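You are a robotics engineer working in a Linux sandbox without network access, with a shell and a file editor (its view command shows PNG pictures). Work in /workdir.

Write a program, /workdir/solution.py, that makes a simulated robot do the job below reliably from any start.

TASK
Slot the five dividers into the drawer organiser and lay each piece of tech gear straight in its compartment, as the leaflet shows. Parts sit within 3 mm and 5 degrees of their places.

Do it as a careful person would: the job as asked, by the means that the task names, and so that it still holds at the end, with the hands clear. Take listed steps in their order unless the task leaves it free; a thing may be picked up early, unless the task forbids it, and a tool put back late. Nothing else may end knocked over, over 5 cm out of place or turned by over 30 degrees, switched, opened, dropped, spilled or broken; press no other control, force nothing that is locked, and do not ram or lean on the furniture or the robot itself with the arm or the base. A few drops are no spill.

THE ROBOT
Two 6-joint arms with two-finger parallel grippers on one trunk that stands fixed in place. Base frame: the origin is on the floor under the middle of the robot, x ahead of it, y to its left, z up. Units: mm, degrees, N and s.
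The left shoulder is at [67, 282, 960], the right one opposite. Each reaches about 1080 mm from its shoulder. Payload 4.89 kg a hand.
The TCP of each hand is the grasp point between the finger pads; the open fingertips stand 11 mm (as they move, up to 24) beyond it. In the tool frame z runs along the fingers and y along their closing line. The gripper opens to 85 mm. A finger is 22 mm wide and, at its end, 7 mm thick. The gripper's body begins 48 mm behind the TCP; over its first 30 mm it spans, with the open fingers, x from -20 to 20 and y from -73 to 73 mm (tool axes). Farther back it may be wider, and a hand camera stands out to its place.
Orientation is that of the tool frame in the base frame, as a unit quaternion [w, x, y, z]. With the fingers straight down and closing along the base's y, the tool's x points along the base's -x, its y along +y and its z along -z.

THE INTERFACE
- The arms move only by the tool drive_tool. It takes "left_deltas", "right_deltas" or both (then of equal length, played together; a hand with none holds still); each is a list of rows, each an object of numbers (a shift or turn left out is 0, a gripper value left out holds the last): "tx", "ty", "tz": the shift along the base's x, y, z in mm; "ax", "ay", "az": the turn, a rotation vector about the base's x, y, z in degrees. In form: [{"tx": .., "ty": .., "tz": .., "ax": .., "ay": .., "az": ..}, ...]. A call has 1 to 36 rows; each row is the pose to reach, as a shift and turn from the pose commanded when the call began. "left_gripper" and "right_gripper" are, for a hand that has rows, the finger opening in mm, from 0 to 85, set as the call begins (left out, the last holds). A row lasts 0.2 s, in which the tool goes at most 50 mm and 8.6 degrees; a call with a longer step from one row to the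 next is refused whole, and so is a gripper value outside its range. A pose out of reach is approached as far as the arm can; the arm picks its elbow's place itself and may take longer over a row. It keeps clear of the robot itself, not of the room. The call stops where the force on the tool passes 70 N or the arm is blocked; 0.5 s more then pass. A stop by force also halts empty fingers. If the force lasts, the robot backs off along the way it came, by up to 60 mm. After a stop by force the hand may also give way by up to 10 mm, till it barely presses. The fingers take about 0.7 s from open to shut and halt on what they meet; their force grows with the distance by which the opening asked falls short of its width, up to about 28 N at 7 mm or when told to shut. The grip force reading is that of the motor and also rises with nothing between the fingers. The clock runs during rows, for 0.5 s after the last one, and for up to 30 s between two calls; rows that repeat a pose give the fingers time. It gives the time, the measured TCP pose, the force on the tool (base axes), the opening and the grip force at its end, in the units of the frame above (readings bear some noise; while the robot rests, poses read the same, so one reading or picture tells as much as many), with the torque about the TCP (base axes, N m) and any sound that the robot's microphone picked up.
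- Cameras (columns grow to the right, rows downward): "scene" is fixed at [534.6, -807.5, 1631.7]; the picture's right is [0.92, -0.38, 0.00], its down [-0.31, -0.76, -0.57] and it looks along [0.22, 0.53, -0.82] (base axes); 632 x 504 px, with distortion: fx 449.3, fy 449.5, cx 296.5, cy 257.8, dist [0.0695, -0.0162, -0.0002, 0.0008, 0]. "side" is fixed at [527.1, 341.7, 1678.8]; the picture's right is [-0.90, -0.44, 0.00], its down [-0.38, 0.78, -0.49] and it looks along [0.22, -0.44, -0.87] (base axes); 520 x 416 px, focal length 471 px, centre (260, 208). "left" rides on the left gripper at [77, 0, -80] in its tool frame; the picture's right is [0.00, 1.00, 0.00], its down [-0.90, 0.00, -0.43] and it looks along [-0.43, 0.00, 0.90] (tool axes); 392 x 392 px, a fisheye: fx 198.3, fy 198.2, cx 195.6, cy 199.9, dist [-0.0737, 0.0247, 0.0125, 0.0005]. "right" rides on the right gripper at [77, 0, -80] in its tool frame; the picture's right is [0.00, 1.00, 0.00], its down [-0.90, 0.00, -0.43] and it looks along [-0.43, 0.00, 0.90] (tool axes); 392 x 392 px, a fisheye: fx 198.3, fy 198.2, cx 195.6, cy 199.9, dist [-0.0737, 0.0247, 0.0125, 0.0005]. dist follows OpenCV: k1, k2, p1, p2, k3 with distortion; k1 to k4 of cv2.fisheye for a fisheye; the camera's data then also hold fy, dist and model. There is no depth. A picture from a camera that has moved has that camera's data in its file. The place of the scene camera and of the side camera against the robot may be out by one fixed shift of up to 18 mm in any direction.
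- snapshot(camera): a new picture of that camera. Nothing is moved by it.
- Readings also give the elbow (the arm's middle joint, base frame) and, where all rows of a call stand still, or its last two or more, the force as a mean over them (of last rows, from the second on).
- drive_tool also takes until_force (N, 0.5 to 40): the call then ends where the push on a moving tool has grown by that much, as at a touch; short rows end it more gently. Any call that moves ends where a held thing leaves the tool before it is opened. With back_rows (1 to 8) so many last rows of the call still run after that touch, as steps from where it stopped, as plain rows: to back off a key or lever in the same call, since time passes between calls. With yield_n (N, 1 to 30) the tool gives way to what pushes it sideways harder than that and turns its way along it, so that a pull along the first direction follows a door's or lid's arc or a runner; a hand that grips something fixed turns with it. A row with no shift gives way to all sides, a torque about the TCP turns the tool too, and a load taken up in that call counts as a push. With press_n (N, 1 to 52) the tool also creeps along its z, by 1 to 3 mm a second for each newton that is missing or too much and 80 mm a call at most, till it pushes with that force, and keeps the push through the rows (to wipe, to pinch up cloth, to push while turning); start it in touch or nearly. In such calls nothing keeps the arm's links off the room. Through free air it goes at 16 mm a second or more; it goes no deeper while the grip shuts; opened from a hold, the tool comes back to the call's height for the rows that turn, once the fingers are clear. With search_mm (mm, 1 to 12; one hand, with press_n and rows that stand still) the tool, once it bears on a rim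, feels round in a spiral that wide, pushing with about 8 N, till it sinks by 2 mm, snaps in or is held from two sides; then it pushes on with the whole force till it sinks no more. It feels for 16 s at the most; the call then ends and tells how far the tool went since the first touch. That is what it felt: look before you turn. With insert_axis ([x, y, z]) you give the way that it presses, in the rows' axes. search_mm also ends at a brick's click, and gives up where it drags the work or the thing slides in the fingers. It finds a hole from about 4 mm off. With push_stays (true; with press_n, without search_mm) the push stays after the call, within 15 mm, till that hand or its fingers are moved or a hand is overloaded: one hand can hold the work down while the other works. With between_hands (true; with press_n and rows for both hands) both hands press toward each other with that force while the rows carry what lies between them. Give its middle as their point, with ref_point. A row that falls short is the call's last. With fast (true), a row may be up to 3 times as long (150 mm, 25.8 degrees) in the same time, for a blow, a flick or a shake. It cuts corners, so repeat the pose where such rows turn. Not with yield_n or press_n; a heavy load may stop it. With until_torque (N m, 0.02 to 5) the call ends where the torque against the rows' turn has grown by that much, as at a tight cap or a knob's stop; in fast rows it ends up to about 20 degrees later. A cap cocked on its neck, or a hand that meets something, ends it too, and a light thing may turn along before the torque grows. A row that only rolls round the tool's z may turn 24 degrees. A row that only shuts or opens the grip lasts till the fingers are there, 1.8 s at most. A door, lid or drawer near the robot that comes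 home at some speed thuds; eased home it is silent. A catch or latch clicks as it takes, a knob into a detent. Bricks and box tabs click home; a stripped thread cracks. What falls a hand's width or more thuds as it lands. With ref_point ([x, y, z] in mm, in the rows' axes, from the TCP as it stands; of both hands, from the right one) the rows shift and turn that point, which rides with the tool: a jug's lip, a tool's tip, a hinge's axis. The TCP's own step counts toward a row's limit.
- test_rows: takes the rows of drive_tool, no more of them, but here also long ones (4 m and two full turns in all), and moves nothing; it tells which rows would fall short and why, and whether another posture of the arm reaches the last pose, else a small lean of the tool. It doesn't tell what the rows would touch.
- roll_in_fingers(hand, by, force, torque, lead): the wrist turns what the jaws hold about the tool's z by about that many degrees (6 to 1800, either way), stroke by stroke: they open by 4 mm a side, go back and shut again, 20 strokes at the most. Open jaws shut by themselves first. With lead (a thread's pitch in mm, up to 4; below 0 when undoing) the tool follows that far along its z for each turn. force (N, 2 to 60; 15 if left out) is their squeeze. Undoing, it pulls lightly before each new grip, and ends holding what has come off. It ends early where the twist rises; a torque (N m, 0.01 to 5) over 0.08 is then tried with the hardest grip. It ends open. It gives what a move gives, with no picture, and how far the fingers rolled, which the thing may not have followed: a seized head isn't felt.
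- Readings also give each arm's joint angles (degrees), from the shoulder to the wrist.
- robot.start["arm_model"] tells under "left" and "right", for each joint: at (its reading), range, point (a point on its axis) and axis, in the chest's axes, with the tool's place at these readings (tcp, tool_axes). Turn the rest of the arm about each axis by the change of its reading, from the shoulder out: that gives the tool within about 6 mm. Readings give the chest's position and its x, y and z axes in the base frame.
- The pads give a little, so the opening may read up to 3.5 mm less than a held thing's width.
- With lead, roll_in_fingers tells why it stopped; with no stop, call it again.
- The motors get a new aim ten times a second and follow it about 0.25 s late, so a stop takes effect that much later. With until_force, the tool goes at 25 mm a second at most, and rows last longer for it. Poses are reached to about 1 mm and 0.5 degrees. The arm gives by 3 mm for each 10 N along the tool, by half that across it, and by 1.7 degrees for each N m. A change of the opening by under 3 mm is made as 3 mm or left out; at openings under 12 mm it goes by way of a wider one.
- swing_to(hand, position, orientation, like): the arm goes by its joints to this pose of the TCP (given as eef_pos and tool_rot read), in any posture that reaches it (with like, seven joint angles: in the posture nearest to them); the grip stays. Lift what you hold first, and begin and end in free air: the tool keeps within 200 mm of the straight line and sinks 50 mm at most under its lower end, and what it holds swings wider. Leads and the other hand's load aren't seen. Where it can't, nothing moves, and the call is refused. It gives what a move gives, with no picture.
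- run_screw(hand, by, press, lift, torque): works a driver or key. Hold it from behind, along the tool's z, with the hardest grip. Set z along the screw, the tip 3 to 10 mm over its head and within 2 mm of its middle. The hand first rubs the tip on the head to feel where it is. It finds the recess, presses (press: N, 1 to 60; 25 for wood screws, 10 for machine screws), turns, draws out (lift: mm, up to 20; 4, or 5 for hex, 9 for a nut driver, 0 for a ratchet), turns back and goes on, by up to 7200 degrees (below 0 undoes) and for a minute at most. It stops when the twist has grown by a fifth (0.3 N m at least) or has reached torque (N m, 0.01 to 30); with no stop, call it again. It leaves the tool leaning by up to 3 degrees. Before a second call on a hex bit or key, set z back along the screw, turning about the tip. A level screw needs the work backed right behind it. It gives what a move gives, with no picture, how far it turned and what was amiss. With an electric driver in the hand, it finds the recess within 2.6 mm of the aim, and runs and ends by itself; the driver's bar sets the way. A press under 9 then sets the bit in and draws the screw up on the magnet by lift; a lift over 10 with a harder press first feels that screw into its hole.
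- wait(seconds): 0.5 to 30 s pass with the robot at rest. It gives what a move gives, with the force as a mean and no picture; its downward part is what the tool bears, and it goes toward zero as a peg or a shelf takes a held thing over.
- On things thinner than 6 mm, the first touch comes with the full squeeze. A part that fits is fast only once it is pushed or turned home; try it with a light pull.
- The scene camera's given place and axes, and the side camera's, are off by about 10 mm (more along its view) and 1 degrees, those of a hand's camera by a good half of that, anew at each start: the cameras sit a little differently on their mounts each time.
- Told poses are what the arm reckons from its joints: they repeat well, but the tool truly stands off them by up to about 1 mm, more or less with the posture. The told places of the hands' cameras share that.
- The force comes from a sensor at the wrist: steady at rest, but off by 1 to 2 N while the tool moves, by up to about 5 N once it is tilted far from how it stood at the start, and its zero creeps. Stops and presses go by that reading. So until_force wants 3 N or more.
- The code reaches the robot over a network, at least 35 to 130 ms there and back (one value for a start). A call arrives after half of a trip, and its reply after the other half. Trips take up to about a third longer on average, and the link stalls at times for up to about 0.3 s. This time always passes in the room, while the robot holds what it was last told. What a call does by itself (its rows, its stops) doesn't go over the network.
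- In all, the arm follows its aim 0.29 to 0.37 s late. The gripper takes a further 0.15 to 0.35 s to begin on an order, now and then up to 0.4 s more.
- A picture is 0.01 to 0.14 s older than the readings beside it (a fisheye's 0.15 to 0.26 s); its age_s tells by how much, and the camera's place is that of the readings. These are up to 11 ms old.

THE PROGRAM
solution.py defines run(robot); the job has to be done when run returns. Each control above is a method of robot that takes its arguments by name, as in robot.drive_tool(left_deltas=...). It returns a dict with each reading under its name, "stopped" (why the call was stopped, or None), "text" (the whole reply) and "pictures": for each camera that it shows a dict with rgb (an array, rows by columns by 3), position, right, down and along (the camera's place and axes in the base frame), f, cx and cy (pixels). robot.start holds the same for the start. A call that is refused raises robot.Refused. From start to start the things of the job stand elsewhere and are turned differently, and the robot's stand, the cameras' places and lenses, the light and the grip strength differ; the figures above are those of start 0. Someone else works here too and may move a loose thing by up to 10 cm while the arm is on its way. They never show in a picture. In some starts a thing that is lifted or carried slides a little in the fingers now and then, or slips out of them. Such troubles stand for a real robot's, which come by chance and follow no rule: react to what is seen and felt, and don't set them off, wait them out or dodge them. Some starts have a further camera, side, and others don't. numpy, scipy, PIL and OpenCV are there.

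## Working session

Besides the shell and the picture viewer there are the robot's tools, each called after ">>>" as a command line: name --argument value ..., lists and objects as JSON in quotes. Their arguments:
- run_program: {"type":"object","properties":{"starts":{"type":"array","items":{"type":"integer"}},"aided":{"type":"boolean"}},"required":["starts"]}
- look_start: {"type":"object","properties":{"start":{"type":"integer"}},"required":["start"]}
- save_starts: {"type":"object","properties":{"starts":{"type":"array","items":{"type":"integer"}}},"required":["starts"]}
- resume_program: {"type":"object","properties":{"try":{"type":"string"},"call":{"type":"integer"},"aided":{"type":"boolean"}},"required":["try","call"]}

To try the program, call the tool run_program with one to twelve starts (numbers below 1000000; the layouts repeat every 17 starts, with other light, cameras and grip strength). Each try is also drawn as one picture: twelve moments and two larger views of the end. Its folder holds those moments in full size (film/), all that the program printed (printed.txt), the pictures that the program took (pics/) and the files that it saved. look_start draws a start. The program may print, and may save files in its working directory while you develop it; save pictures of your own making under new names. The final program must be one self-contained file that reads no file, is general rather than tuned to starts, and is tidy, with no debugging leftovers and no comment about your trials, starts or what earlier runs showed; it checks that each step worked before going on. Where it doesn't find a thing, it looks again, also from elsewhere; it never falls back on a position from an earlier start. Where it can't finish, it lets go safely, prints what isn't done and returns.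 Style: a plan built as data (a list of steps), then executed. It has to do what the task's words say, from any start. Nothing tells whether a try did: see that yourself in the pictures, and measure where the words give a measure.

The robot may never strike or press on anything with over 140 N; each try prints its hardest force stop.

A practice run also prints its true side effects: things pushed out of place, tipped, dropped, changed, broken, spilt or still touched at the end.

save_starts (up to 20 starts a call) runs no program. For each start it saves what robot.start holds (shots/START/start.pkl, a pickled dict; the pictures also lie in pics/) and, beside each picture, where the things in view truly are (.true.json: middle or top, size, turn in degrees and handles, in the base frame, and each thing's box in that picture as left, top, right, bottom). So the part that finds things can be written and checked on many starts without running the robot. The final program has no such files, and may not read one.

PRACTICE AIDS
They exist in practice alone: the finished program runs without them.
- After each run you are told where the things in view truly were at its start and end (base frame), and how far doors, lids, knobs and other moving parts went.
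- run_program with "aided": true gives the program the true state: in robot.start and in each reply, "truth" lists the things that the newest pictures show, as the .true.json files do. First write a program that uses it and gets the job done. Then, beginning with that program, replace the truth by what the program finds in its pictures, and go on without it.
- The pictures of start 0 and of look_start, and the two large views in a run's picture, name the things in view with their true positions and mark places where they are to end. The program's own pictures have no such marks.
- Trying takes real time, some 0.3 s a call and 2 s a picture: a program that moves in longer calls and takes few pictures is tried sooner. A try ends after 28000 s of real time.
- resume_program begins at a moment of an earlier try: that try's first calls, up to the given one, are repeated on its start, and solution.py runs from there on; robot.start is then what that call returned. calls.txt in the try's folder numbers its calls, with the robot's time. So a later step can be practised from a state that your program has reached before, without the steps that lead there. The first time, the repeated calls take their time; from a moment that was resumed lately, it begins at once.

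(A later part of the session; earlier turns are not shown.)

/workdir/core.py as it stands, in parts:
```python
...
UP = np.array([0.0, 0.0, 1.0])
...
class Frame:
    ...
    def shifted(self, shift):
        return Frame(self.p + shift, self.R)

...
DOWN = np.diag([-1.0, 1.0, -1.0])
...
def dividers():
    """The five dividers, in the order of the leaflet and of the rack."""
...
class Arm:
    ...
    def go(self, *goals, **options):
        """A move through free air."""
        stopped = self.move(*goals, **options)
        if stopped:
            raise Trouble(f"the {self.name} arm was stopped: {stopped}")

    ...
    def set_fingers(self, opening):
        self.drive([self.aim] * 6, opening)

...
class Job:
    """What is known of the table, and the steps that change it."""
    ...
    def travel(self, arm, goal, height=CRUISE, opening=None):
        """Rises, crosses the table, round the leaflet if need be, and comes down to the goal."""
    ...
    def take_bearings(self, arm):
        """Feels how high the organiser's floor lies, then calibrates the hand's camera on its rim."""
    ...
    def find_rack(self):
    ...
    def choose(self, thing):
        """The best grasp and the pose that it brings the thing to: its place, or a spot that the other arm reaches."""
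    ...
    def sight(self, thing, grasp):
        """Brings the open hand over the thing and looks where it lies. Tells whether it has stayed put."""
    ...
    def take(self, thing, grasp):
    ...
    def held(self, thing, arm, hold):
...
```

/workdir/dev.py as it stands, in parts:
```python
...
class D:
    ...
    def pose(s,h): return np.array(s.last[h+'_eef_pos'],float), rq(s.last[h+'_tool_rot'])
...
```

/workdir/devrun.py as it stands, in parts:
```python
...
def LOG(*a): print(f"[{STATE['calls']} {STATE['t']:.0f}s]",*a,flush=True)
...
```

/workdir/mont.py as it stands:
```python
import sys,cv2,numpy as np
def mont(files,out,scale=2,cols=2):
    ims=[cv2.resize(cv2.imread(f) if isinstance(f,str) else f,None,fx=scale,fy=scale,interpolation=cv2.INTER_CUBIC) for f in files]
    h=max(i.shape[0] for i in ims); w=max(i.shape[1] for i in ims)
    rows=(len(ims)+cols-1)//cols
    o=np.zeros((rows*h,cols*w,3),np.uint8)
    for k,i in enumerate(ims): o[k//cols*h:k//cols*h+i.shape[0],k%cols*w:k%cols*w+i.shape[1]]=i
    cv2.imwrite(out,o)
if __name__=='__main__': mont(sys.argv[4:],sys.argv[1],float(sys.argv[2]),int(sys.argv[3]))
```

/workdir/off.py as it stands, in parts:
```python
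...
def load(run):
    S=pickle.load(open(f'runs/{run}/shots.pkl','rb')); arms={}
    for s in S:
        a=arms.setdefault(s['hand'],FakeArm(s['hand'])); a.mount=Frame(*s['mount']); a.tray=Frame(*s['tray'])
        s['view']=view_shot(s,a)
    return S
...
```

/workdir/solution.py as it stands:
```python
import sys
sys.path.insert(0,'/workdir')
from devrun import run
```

```bash
cd /workdir && sed -n 1,70p runs/012_start0/printed.txt | cut -c1-150
```

```text
[21 44s] right [0.24 1.22 3.85] [ 0.31 -0.18  0.17] [ 728.93 -208.21  738.9 ] -1.24 0.9921705213537249
[28 58s] rack [ 889.6 -210.   742.9] -89.96 0.9877672657968323
[28 58s] leaflet [1001.7 -204.1  738.9] 0.02 0.8974827406139972
[34 72s] survey ['battery case', 'microphone', 'mouse', 'earbud case', 'tripod', 'action camera', 'charger']
[53 125s] left [0.95 5.94 9.01] [-0.45 -0.31  0.05] [ 729.51 -206.76  739.  ] -1.38 0.9976958453092752
[59 137s] survey ['battery case', 'power bank', 'microphone', 'mouse', 'green carton', 'card safe', 'earbud case', 'tripod', 'white carton', 'charger'
[59 137s] long divider 1 right cost 0.4 open 14.0 (np.float64(90.04396629862052), array([ 0., -0.,  0.])) [ 0.   0.  32.3]
[62 154s]   sight [0.3 0.1 0. ] -0.1 0.98
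[66 164s]   closed 4.0 24.3 [-0.6  0.1  0.5] [-0.01 -0.09  0.  ]
[67 164s]   held [ 1.1  0.1 -2.5 -0.  -0.2 -0. ] 0.98 456
[68 166s]   lifted 4.0 24.5 [-0.4  0.1 -0.4] [-0.02 -0.02 -0.03]
[70 169s]   held [-0.3 -0.7  3.1  0.2 -7.   0.4] 0.75 446
[72 173s]   down False [-0.2  0.4 21.7] [ 0.7  0.1 -0.6] [-0.02  0.14  0.02] 4.0
[73 174s]   down False [-0.3  0.3  9.8] [ 1.  -0.3  0. ] [0.05 0.19 0.01] 4.0
[74 176s]   down True [-0.4  0.6  1.8] [0.7 0.  1.4] [0.05 0.12 0.04] 4.0
[75 178s]   opened 6.0 [0.4 0.3 1. ] [-0.05  0.08  0.01]
[78 185s]   check [0.3 0.1 0. ] -0.0 0.98
[78 185s] long divider 2 right cost 0.4 open 14.0 (np.float64(90.04396629862052), array([ 0., -0.,  0.])) [ 0.   0.  32.3]
[80 190s]   sight [0.4 0.1 0. ] -0.1 0.97
[84 200s]   closed 4.0 25.1 [-0.2 -0.1  0.7] [ 0.05 -0.04 -0.02]
[85 200s]   held [ 0.4  0.1 -1.6 -0.  -0.1 -0.1] 0.98 454
[86 202s]   lifted 4.0 24.8 [ 0.1  0.2 -0.7] [-0.02  0.07 -0.03]
[88 204s]   held [-1.2 -0.8  1.   0.3 -2.   0.3] 0.58 448
[90 208s]   down False [-0.5  0.2 21.8] [ 0.7 -0.3  0.2] [0.01 0.04 0.  ] 4.0
[91 210s]   down False [-0.5  0.1 10.3] [ 0.  -0.4  0.3] [ 0.04 -0.01  0.  ] 4.0
[92 212s]   down True [-0.   0.3  0.4] [ 0.3 -0.1  0.7] [0.05 0.06 0.01] 4.0
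[93 214s]   opened 6.0 [0.1 0.1 0.4] [-0.01  0.03  0.  ]
[96 221s]   check [-0.2  0.   0. ] 0.0 0.98
[96 221s] short divider 1 right cost 0.3 open 14.0 (np.float64(90.04396629862052), array([ 0., -0.,  0.])) [ 0.   0.  32.3]
[98 225s]   sight [0.3 0.1 0. ] -0.2 0.98
[102 235s]   closed 4.0 24.4 [-0.7  0.8  0.6] [-0.07 -0.11 -0.01]
[103 235s]   held [ 0.2  0.2 -2.3 -0.1 -0.9  0. ] 0.99 443
[104 237s]   lifted 4.0 24.1 [-0.7  0.3 -0.2] [-0.04 -0.09 -0.02]
[106 242s]   held [ 1.5  0.2  1.6 -0.1 -0.8  0.2] 0.8 429
[108 245s]   down False [-0.6  0.4 22.2] [-0.4 -0.2  1. ] [ 0.05 -0.04 -0.03] 4.0
[109 247s]   down False [-0.2  0.4  9.9] [-0.3 -0.8  0.2] [ 0.12 -0.04 -0.01] 4.0
[110 249s]   down True [-0.   0.3  0.3] [ 0.2 -0.3  0.9] [ 0.02  0.02 -0.02] 4.0
[111 251s]   opened 6.0 [ 0.3 -0.4  0.7] [ 0.    0.06 -0.01]
[114 256s]   check [ 0.4 -0.6  0. ] 0.2 0.98
[114 256s] short divider 2 right cost 1.4 open 14.0 (np.float64(90.04396629862052), array([ 0., -0.,  0.])) [54.   0.  32.3]
[116 260s]   sight [0.3 0.  0. ] -0.2 1.0
[120 271s]   closed 4.0 24.0 [-0.3  0.8 -0.1] [-0.12 -0.12 -0.01]
[121 271s]   held [ 0.8  0.2 -3.1 -0.1 -1.4 -0. ] 1.0 206
[122 273s]   lifted 4.0 24.4 [-1.   0.1 -0.4] [-0.05 -0.18 -0.03]
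[124 277s]   held [-1.2  0.5  0.  -0.2 -0.9  0.7] 0.57 188
[126 281s]   down True [-0.3  0.4 27.1] [ 0.1  0.1 -0.1] [-0.02  0.05 -0.02] 4.0
[127 283s]   opened 6.0 [0.1 0.3 0.1] [-0.04  0.01 -0.01]
[130 289s]   check [ 2.9 -0.2  0. ] -0.0 0.81
[130 289s] short divider 3 right cost 3.0 open 19.5 (np.float64(90.56937483482811), array([10.02270511, -5.93117449,  0.        ])) [ 2.3 -1.4 34.4]
[132 293s]   sight [-0.2 -0.2  0. ] -0.1 0.86
[136 304s]   closed 4.0 24.5 [-0.2  0.3  0.3] [ 0.   -0.1   0.01]
[137 304s]   held [ 0.5  0.2  1.9 -0.1  0.7  0.1] 0.98 461
[138 306s]   lifted 4.0 24.5 [-0.6  0.5 -0.8] [-0.01 -0.09 -0.03]
[140 310s]   held [ 0.3  0.5  0.4 -0.2 -0.2  0.1] 0.89 462
[142 314s]   down False [ 0.2 -0.1 22.9] [-0.4 -1.7  0.5] [-0.05 -0.12 -0.02] 4.0
[143 315s]   down False [-0.2 -0.3 10. ] [-0.1 -0.1 -0.6] [-0.02 -0.04 -0.01] 4.0
[144 317s]   down True [ 0.3 -0.3  0.9] [-0.4 -0.1  0.3] [-0.01 -0.04 -0.01] 4.0
[145 319s]   opened 6.0 [-1.  -0.2 -0. ] [ 0.04 -0.18  0.  ]
[148 325s]   check [-0.5  0.2  0. ] -0.0 0.98
[148 325s] green carton left cost 0.2 open 64.0 (np.float64(-46.04411380199419), array([ 0., -0.,  0.])) [ 0.  0. 31.]
[151 334s]   sight [-0.3 -0.5  0. ] 0.1 0.97
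[155 344s]   closed 49.6 6.3 [0.  0.4 1. ] [-0.01  0.07 -0.01]
[156 344s]   held [-1.1  1.6  0.8  0.3 -0.   0.6] 0.94 505
[157 346s]   lifted 49.6 6.0 [ 0.   0.5 -0.4] [-0.01 -0.02 -0.02]
[159 349s]   held [-0.4  1.3  0.7  0.5  0.   0.8] 0.93 505
[161 352s]   down False [-0.6  0.  21.9] [-0.3 -0.4 -0.4] [ 0.04 -0.05  0.01] 49.6
[162 354s]   down False [-0.6  0.  10.1] [-0.1 -0.6  0.4] [ 0.07 -0.02 -0.01] 49.6
[163 356s]   down True [-0.6 -0.3  0.3] [-0.9 -0.4  1. ] [ 0.06 -0.11  0.  ] 49.6
[164 359s]   opened 53.2 [-0.6 -0.4  0.7] [ 0.05 -0.05  0.  ]
[167 365s]   check [0.3 0.3 0. ] -0.2 1.0
```

View /workdir/runs/012_start0/film.png

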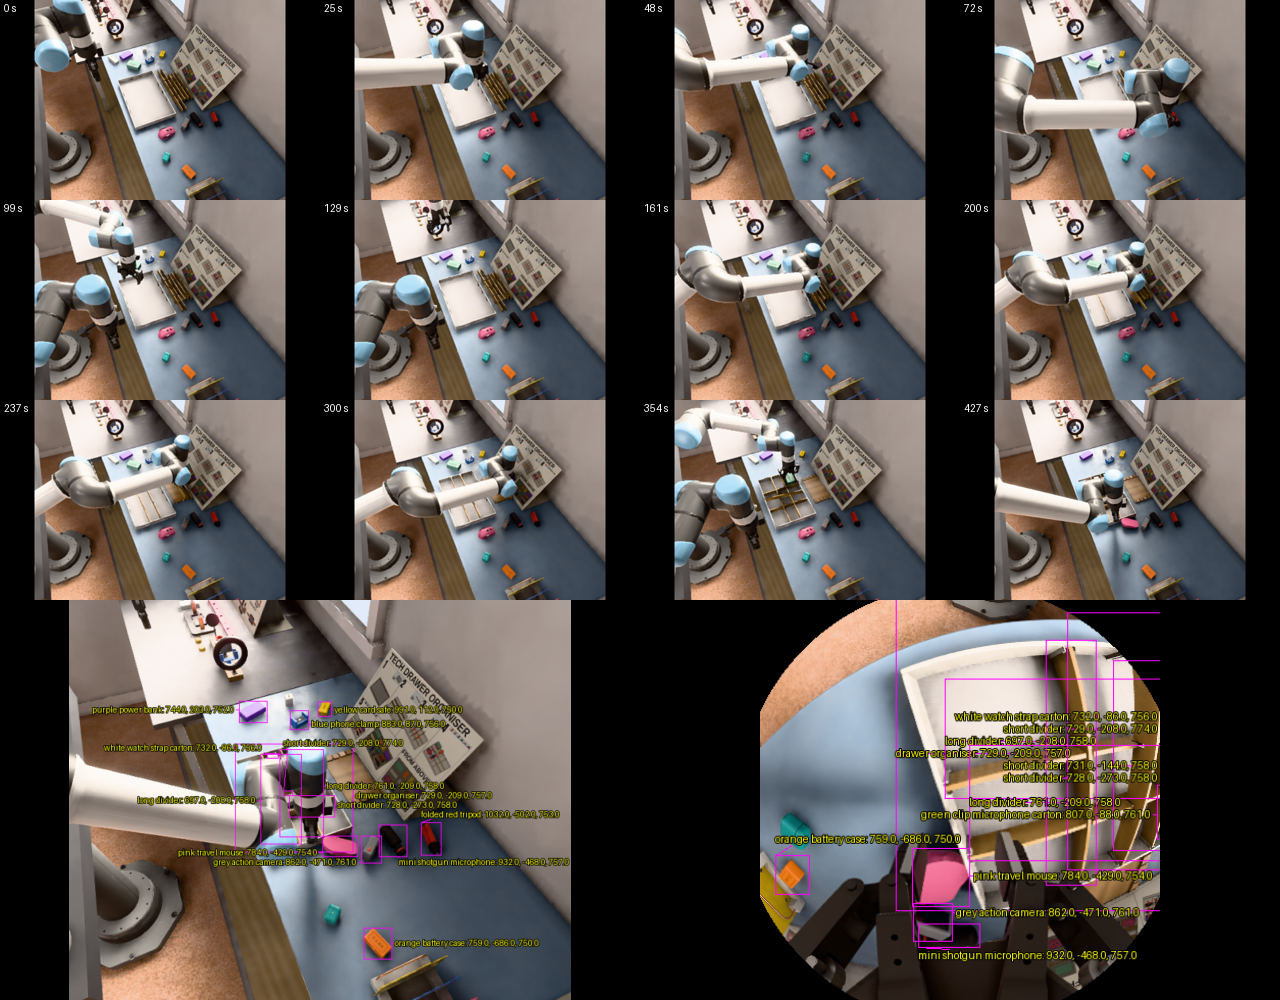

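```bash
cd /workdir && ls runs/012_start0/film; cat > t10.py <<'EOF'
from off import *
S=pickle.load(open('runs/012_start0/shots.pkl','rb'))
ims=[s['pic']['rgb'][:,:,::-1] for s in S if 'mouse' in s['tag']]
f=sorted(glob.glob('runs/012_start0/film/*'))
im=cv2.imread([x for x in f if x.endswith('png')][-1])
print(f[-4:],im.shape)
mont(ims+[cv2.resize(im[240:400,250:410],(392,392),interpolation=cv2.INTER_CUBIC)],'v/a.png',1.5,3)
EOF
python3 t10.py
```

```text
00_0s.png
01_25s.png
02_48s.png
03_72s.png
04_99s.png
05_129s.png
06_161s.png
07_200s.png
08_237s.png
09_300s.png
10_354s.png
11_427s.png
['runs/012_start0/film/08_237s.png', 'runs/012_start0/film/09_300s.png', 'runs/012_start0/film/10_354s.png', 'runs/012_start0/film/11_427s.png'] (400, 640, 3)
```

View /workdir/v/a.png

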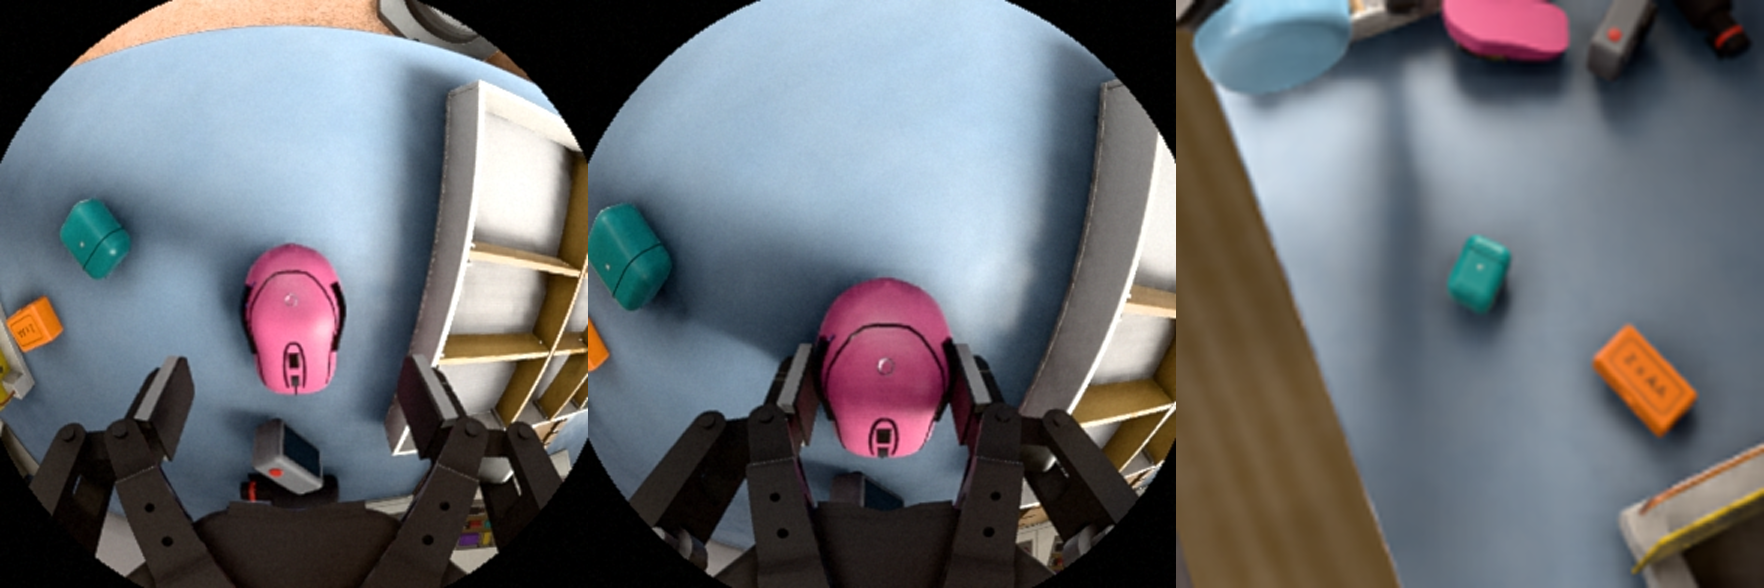

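```bash
cd /workdir
cat > t10.py <<'EOF'
from off import *
S=pickle.load(open('runs/012_start0/shots.pkl','rb'))
g=lambda t:[s['pic']['rgb'][:,:,::-1] for s in S if s['tag']==t][0]
mont([g(t) for t in ('closed long divider 2','over long divider 2','over short divider 1','over short divider 2','check short divider 2','over white carton')],'v/a.png',1.5,3)
EOF
python3 t10.py
```

```text
(no output)
```

View /workdir/v/a.png

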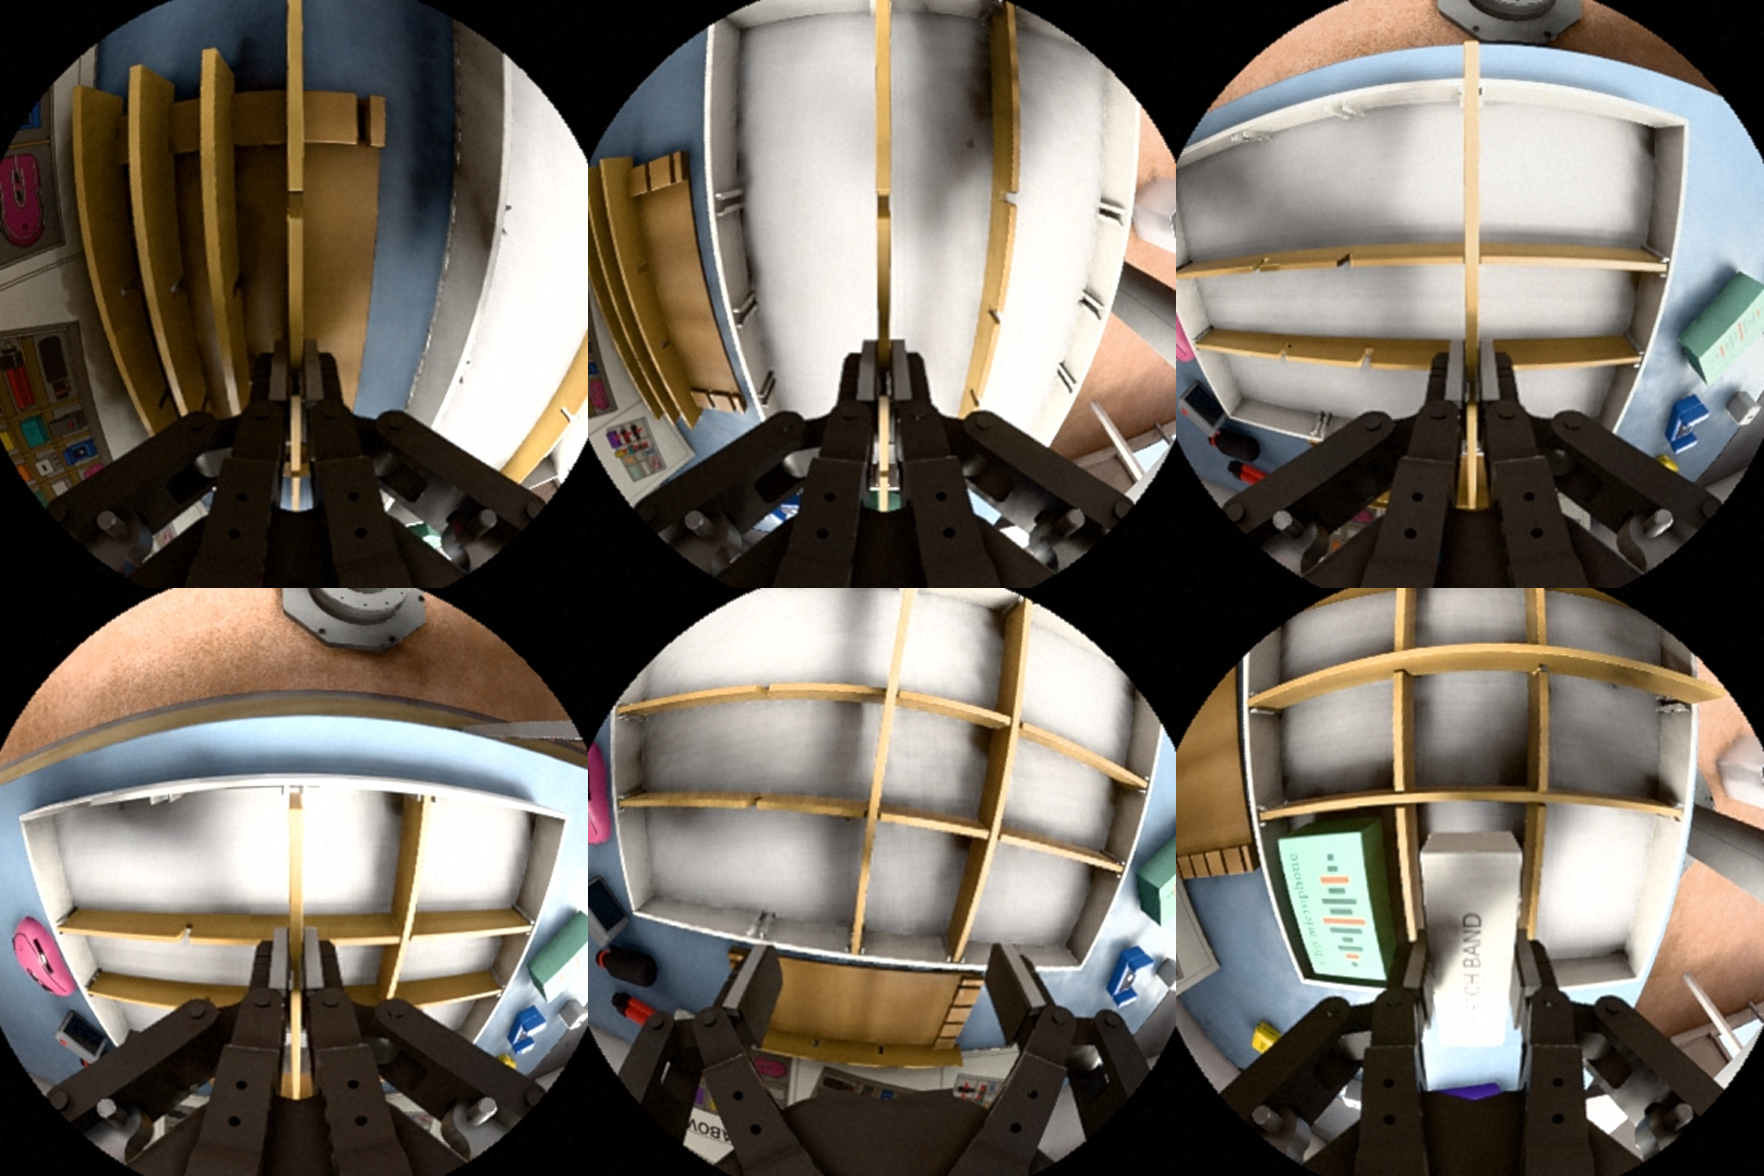

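```bash
cd /workdir && cat > exp1.py <<'EOF'
import devrun, core
from core import *
from devrun import LOG
def exp(robot):
    J=Job(robot); a=J.right; J.take_bearings(a); J.find_rack()
    for th,offs in ((J.dividers[0],[(0,0),(2.5,0),(-2.5,0),(0,3),(0,0)]),(J.dividers[1],[(0,0)]),(J.dividers[2],[(2.5,0),(-2.5,0),(0,3),(0,0)])):
        g,goal=J.choose(th); J.sight(th,g); J.take(th,g)
        tool=goal@g.hold
        J.travel(a,tool.shifted(52*UP)); J.held(th,a,g.hold)
        for dx,dy in offs:
            t=tool.shifted(goal.R@[dx,dy,0]); a.go(t.shifted(45*UP),t.shifted(36*UP)); f0,t0=a.force,a.torque; LOG(th.name,dx,dy)
            for h in (33,30,28,26,23,19)+((12,6,1,-2) if (dx,dy)==(0,0) else ()):
                a.go(t.shifted(h*UP),speed=0.1,rest=3)
                LOG('   ',h,round((a.pose.p-t.p)[2],1),((a.force-f0)@goal.R).round(1),((a.torque-t0)@goal.R).round(2))
                if (a.force-f0)[2]>12: break
            if (dx,dy)!=(0,0) or len(offs)>4 and offs.index((dx,dy))==0 and not hasattr(J,'x'):
                J.x=1; a.go(t.shifted(50*UP),speed=0.2); J.held(th,a,g.hold)
        a.set_fingers(8); a.load=None; th.pose=goal; a.go(a.aim.shifted(45*UP),speed=.3)
core.run=exp
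run=devrun.run
EOF
sed -i 's/from devrun import run/from exp1 import run/' solution.py
```

```text
(no output)
```

>>> run_program --starts '[0]' --aided true

```text
start 0: the program ran to its end; ended at 284 s after 164 calls; force stops 0; side effects: none; picture: runs/013_start0/film.png
truly, at the start (base frame, mm): drawer organiser middle [729.0, -209.0, 757.0], turned -91.0 degrees; long divider middle [890.0, -210.0, 758.0], turned -90.0 degrees; long divider middle [914.0, -210.0, 758.0], turned -90.0 degrees; short divider middle [938.0, -210.0, 758.0], turned -90.0 degrees; short divider middle [962.0, -210.0, 758.0], turned -90.0 degrees; short divider middle [986.0, -210.0, 758.0], turned -90.0 degrees; pink travel mouse middle [749.0, -468.0, 755.0], turned 4.0 degrees; green clip microphone carton middle [760.0, 78.0, 757.0], turned -46.0 degrees; purple power bank middle [744.0, 203.0, 752.0], turned -162.0 degrees; mini shotgun microphone middle [932.0, -468.0, 757.0], turned 94.0 degrees; white watch strap carton middle [645.0, 199.0, 752.0], turned -70.0 degrees; folded red tripod middle [1032.0, -502.0, 753.0], turned -104.0 degrees; blue phone clamp middle [883.0, 87.0, 756.0], turned 15.0 degrees; orange battery case middle [759.0, -686.0, 750.0], turned -71.0 degrees; grey action camera middle [862.0, -471.0, 761.0], turned 38.0 degrees; yellow card safe middle [991.0, 112.0, 750.0], turned -132.0 degrees
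truly, at the end (base frame, mm): drawer organiser middle [729.0, -209.0, 757.0], turned -91.0 degrees; long divider middle [697.0, -208.0, 758.0], turned -91.0 degrees; long divider middle [761.0, -210.0, 758.0], turned -91.0 degrees; short divider middle [731.0, -144.0, 758.0], turned 179.0 degrees; short divider middle [962.0, -210.0, 758.0], turned -90.0 degrees; short divider middle [986.0, -210.0, 758.0], turned -90.0 degrees; pink travel mouse middle [749.0, -468.0, 755.0], turned 4.0 degrees; green clip microphone carton middle [760.0, 78.0, 757.0], turned -46.0 degrees; purple power bank middle [744.0, 203.0, 752.0], turned -162.0 degrees; mini shotgun microphone middle [932.0, -468.0, 757.0], turned 94.0 degrees; white watch strap carton middle [645.0, 199.0, 752.0], turned -70.0 degrees; folded red tripod middle [1032.0, -502.0, 753.0], turned -104.0 degrees; blue phone clamp middle [883.0, 87.0, 756.0], turned 15.0 degrees; orange battery case middle [759.0, -686.0, 750.0], turned -71.0 degrees; grey action camera middle [862.0, -471.0, 761.0], turned 38.0 degrees; yellow card safe middle [991.0, 112.0, 750.0], turned -132.0 degrees
12.4 [-0.1  0.2  0.6] [-0.06  0.01  0.01]
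[110 195s]     6 6.1 [ 0.2 -0.1  0. ] [-0.02  0.07 -0.02]
[111 197s]     1 1.3 [0.1 0.6 0.3] [-0.1   0.02 -0.01]
[112 199s]     -2 0.1 [ 0.7 -0.5  3.4] [-0.08  0.12  0.  ]
[116 206s]   sight [0.5 0.2 0. ] -0.1 1.0
[120 216s]   closed 4.0 24.5 [-0.2  0.4  0.8] [-0.1  -0.06  0.  ]
[121 216s]   held [ 0.4 -0.1 -2.2  0.  -0.9 -0. ] 0.99 442
[122 218s]   lifted 4.0 24.1 [-0.5  0.5 -0.3] [-0.08 -0.04 -0.02]
[124 223s]   held [ 1.3 -0.2  0.6  0.  -0.7  0. ] 0.9 432
[125 224s] short divider 1 2.5 0
[126 226s]     33 33.3 [-0.2 -0.7  0.4] [ 0.06 -0.05  0.  ]
[127 228s]     30 30.2 [ 0.4 -0.4  0.4] [0.05 0.02 0.  ]
[128 229s]     28 28.7 [0.4 0.3 2.2] [ 0.01 -0.28  0.06]
[129 231s]     26 26.7 [-0.5 -0.1  3.1] [ 0.08 -0.24  0.04]
[130 232s]     23 23.6 [ 0.1 -0.8  2.6] [ 0.11 -0.19  0.01]
[131 234s]     19 19.7 [-1.5 -0.1  2.7] [-0.02 -0.32  0.  ]
[133 236s]   held [-0.1  0.1 -0.7 -0.   4.9 -0.1] 0.68 461
[134 238s] short divider 1 -2.5 0
[135 239s]     33 33.6 [0.  0.8 1. ] [-0.16 -0.09  0.01]
[136 241s]     30 31.4 [0.3 0.1 0.9] [-0.04 -0.06  0.02]
[137 242s]     28 29.2 [ 0.4 -0.3  0.5] [ 0.01 -0.05  0.01]
[138 244s]     26 26.9 [ 0.2 -0.1  0.1] [ 0.02 -0.11  0.02]
[139 246s]     23 23.9 [ 0.6 -0.5  1. ] [ 0.   -0.04  0.03]
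[140 247s]     19 19.7 [0.6 0.1 0.6] [-0.02 -0.09  0.02]
[142 249s]   held [ 5.1 -0.1  1.2 -0.  -3.2  0.1] 0.79 434
[143 251s] short divider 1 0 3
[144 252s]     33 34.2 [-0.3  0.   2.1] [ 0.05 -0.3  -0.01]
[145 254s]     30 30.6 [-0.4 -0.6  2.9] [ 0.18 -0.22  0.  ]
[146 255s]     28 28.5 [-0.5 -0.1  2.5] [ 0.13 -0.26  0.  ]
[147 257s]     26 26.7 [-0.7 -0.2  2.6] [ 0.08 -0.34 -0.01]
[148 259s]     23 26.4 [0.2 0.2 7.2] [ 0.1  -0.3  -0.01]
[149 260s]     19 26.4 [ 2.7  0.9 15.4] [ 0.13 -0.24 -0.02]
[151 262s]   held [-1.5  0.3 -0.3 -0.1  1.8 -0.1] 0.78 435
[152 264s] short divider 1 0 0
[153 266s]     33 33.2 [ 0.6 -0.5 -0.1] [ 0.07  0.09 -0.01]
[154 267s]     30 30.2 [-0.1 -0.1  0. ] [ 0.03 -0.05  0.01]
[155 269s]     28 28.2 [-0.1 -0.  -0.4] [ 0.01 -0.05 -0.02]
[156 270s]     26 25.9 [ 0.2 -0.5 -0.1] [0.09 0.04 0.  ]
[157 272s]     23 23.0 [ 0.2 -0.7 -0.2] [ 0.09 -0.05 -0.03]
[158 274s]     19 18.9 [ 0.3 -0.6  0. ] [ 0.05  0.01 -0.04]
[159 275s]     12 12.2 [-0.2 -0.5 -0.6] [ 0.03 -0.06 -0.03]
[160 277s]     6 6.2 [ 0.6 -0.5  0.1] [ 0.04  0.05 -0.01]
[161 279s]     1 1.2 [ 0.6 -0.3 -0.2] [ 0.06  0.09 -0.03]
[162 280s]     -2 -1.4 [ 0.2 -0.5  0.4] [ 0.11 -0.12 -0.01]
[164 284s] end, cpu 4 pictures 27
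```

```bash
cd /workdir && sed -n 4,60p runs/013_start0/printed.txt | cut -d']' -f2- | cut -c1-100
```

```text
   sight [0.9 0.3 0. ] -0.1 0.99
   closed 4.0 24.0 [-0.6 -0.  -0.3] [ 0.01 -0.11 -0.02]
   held [ 0.9  0.1 -2.7 -0.  -1.   0.1] 0.98 463
   lifted 4.0 24.1 [-0.9  0.4 -1.2] [-0.03 -0.12 -0.02]
   held [-0.6 -1.   2.5  0.3 -5.4  0.4] 0.75 449
 long divider 1 0 0
     33 33.0 [ 0.5 -0.1 -0.3] [-0.    0.09  0.01]
     30 30.0 [ 0.2 -0.6  0.3] [0.08 0.03 0.  ]
     28 27.9 [ 0.1 -0.  -0. ] [ 0.02  0.   -0.01]
     26 25.7 [ 0.4  0.1 -0. ] [-0.    0.04  0.02]
     23 23.3 [ 0.6 -0.2  0.1] [-0.    0.05  0.  ]
     19 19.3 [ 0.7 -0.3  0. ] [0.04 0.1  0.  ]
     12 12.3 [ 0.6  0.2 -0.3] [-0.06  0.08  0.  ]
     6 6.1 [ 0.5 -0.3 -0.2] [0.08 0.07 0.  ]
     1 1.0 [-0.1 -0.9 -0.1] [ 0.12 -0.03  0.  ]
     -2 0.3 [ 0.6 -1.9  4. ] [ 0.11 -0.02  0.  ]
   held [ 0.8 -0.7  2.9  0.2 -5.5  0.3] 0.67 440
 long divider 1 2.5 0
     33 33.3 [-0.4 -0.4  0.9] [ 0.06 -0.03  0.02]
     30 30.3 [-0.1 -0.2  1. ] [ 0.   -0.12  0.01]
     28 28.8 [-0.2 -0.5  1.5] [ 0.07 -0.26  0.01]
     26 26.3 [-0.7 -0.4  1.7] [ 0.08 -0.24  0.01]
     23 23.9 [-0.3 -0.5  2.3] [ 0.06 -0.26  0.01]
     19 19.9 [-1.  -0.5  1.7] [ 0.06 -0.32  0.  ]
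   held [-0.  -0.8  0.4  0.3  0.7  0.3] 0.6 447
 long divider 1 -2.5 0
     33 33.7 [ 0.4  0.3 -0.2] [-0.06  0.04  0.01]
     30 30.6 [ 0.1 -0.2  0.2] [ 0.   -0.04  0.03]
     28 28.6 [ 0.7 -0.1  0.1] [-0.    0.08  0.02]
     26 26.6 [ 0.5 -0.1 -0.2] [0.01 0.05 0.02]
     23 23.6 [ 0.   0.2 -0.2] [-0.06 -0.01  0.02]
     19 19.8 [0.3 0.5 0. ] [-0.09 -0.02  0.03]
   held [ 0.8 -0.9  3.6  0.3 -7.2  0.3] 0.7 443
 long divider 1 0 3
     33 33.7 [-0.5  1.   1.2] [-0.13 -0.17 -0.01]
     30 30.7 [-0.5  0.7  1.4] [-0.1 -0.1  0. ]
     28 28.8 [0.4 0.6 1.2] [-0.11  0.02  0.  ]
     26 27.9 [0.4 0.  3.8] [-0.11  0.02 -0.01]
     23 27.9 [ 1.1 -2.1 11.2] [-0.15  0.03  0.  ]
     19 27.9 [ 2.  -4.6 19.7] [-0.19  0.12 -0.01]
   held [ 0.8 -1.1  3.   0.4 -3.9  0.4] 0.77 443
 long divider 1 0 0
     33 33.2 [-0.7 -0.4 -0.2] [ 0.09 -0.11 -0.02]
     30 30.0 [ 0.1 -0.3  0.2] [ 0.02  0.05 -0.01]
     28 28.2 [-0.1  0.1  0.4] [-0.    0.03 -0.01]
     26 25.9 [ 0.2  0.1 -0.3] [0.03 0.03 0.  ]
     23 23.0 [ 0.1 -0.3  0.1] [0.08 0.07 0.  ]
     19 18.7 [ 0.6 -0.3  0.5] [0.03 0.13 0.  ]
     12 12.1 [-0.1 -0.4  0.1] [ 0.08  0.01 -0.01]
     6 6.3 [ 0.4 -0.2  0.2] [ 0.03  0.11 -0.01]
     1 1.3 [ 0.1 -0.4  0.2] [ 0.03  0.06 -0.01]
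     -2 -0.2 [ 0.3 -1.3  3.7] [ 0.07 -0.01 -0.01]
   sight [0.2 0.2 0. ] -0.1 0.97
   closed 4.0 24.7 [-0.6  0.5  0.1] [-0.06 -0.1   0.  ]
   held [ 0.7  0.2 -2.1 -0.1 -0.1  0.1] 0.98 457
   lifted 4.0 24.5 [-0.5  0.5 -0.6] [-0.07 -0.1  -0.01]
   held [-0.4 -0.9  0.9  0.3 -1.4  0.4] 0.59 451
```

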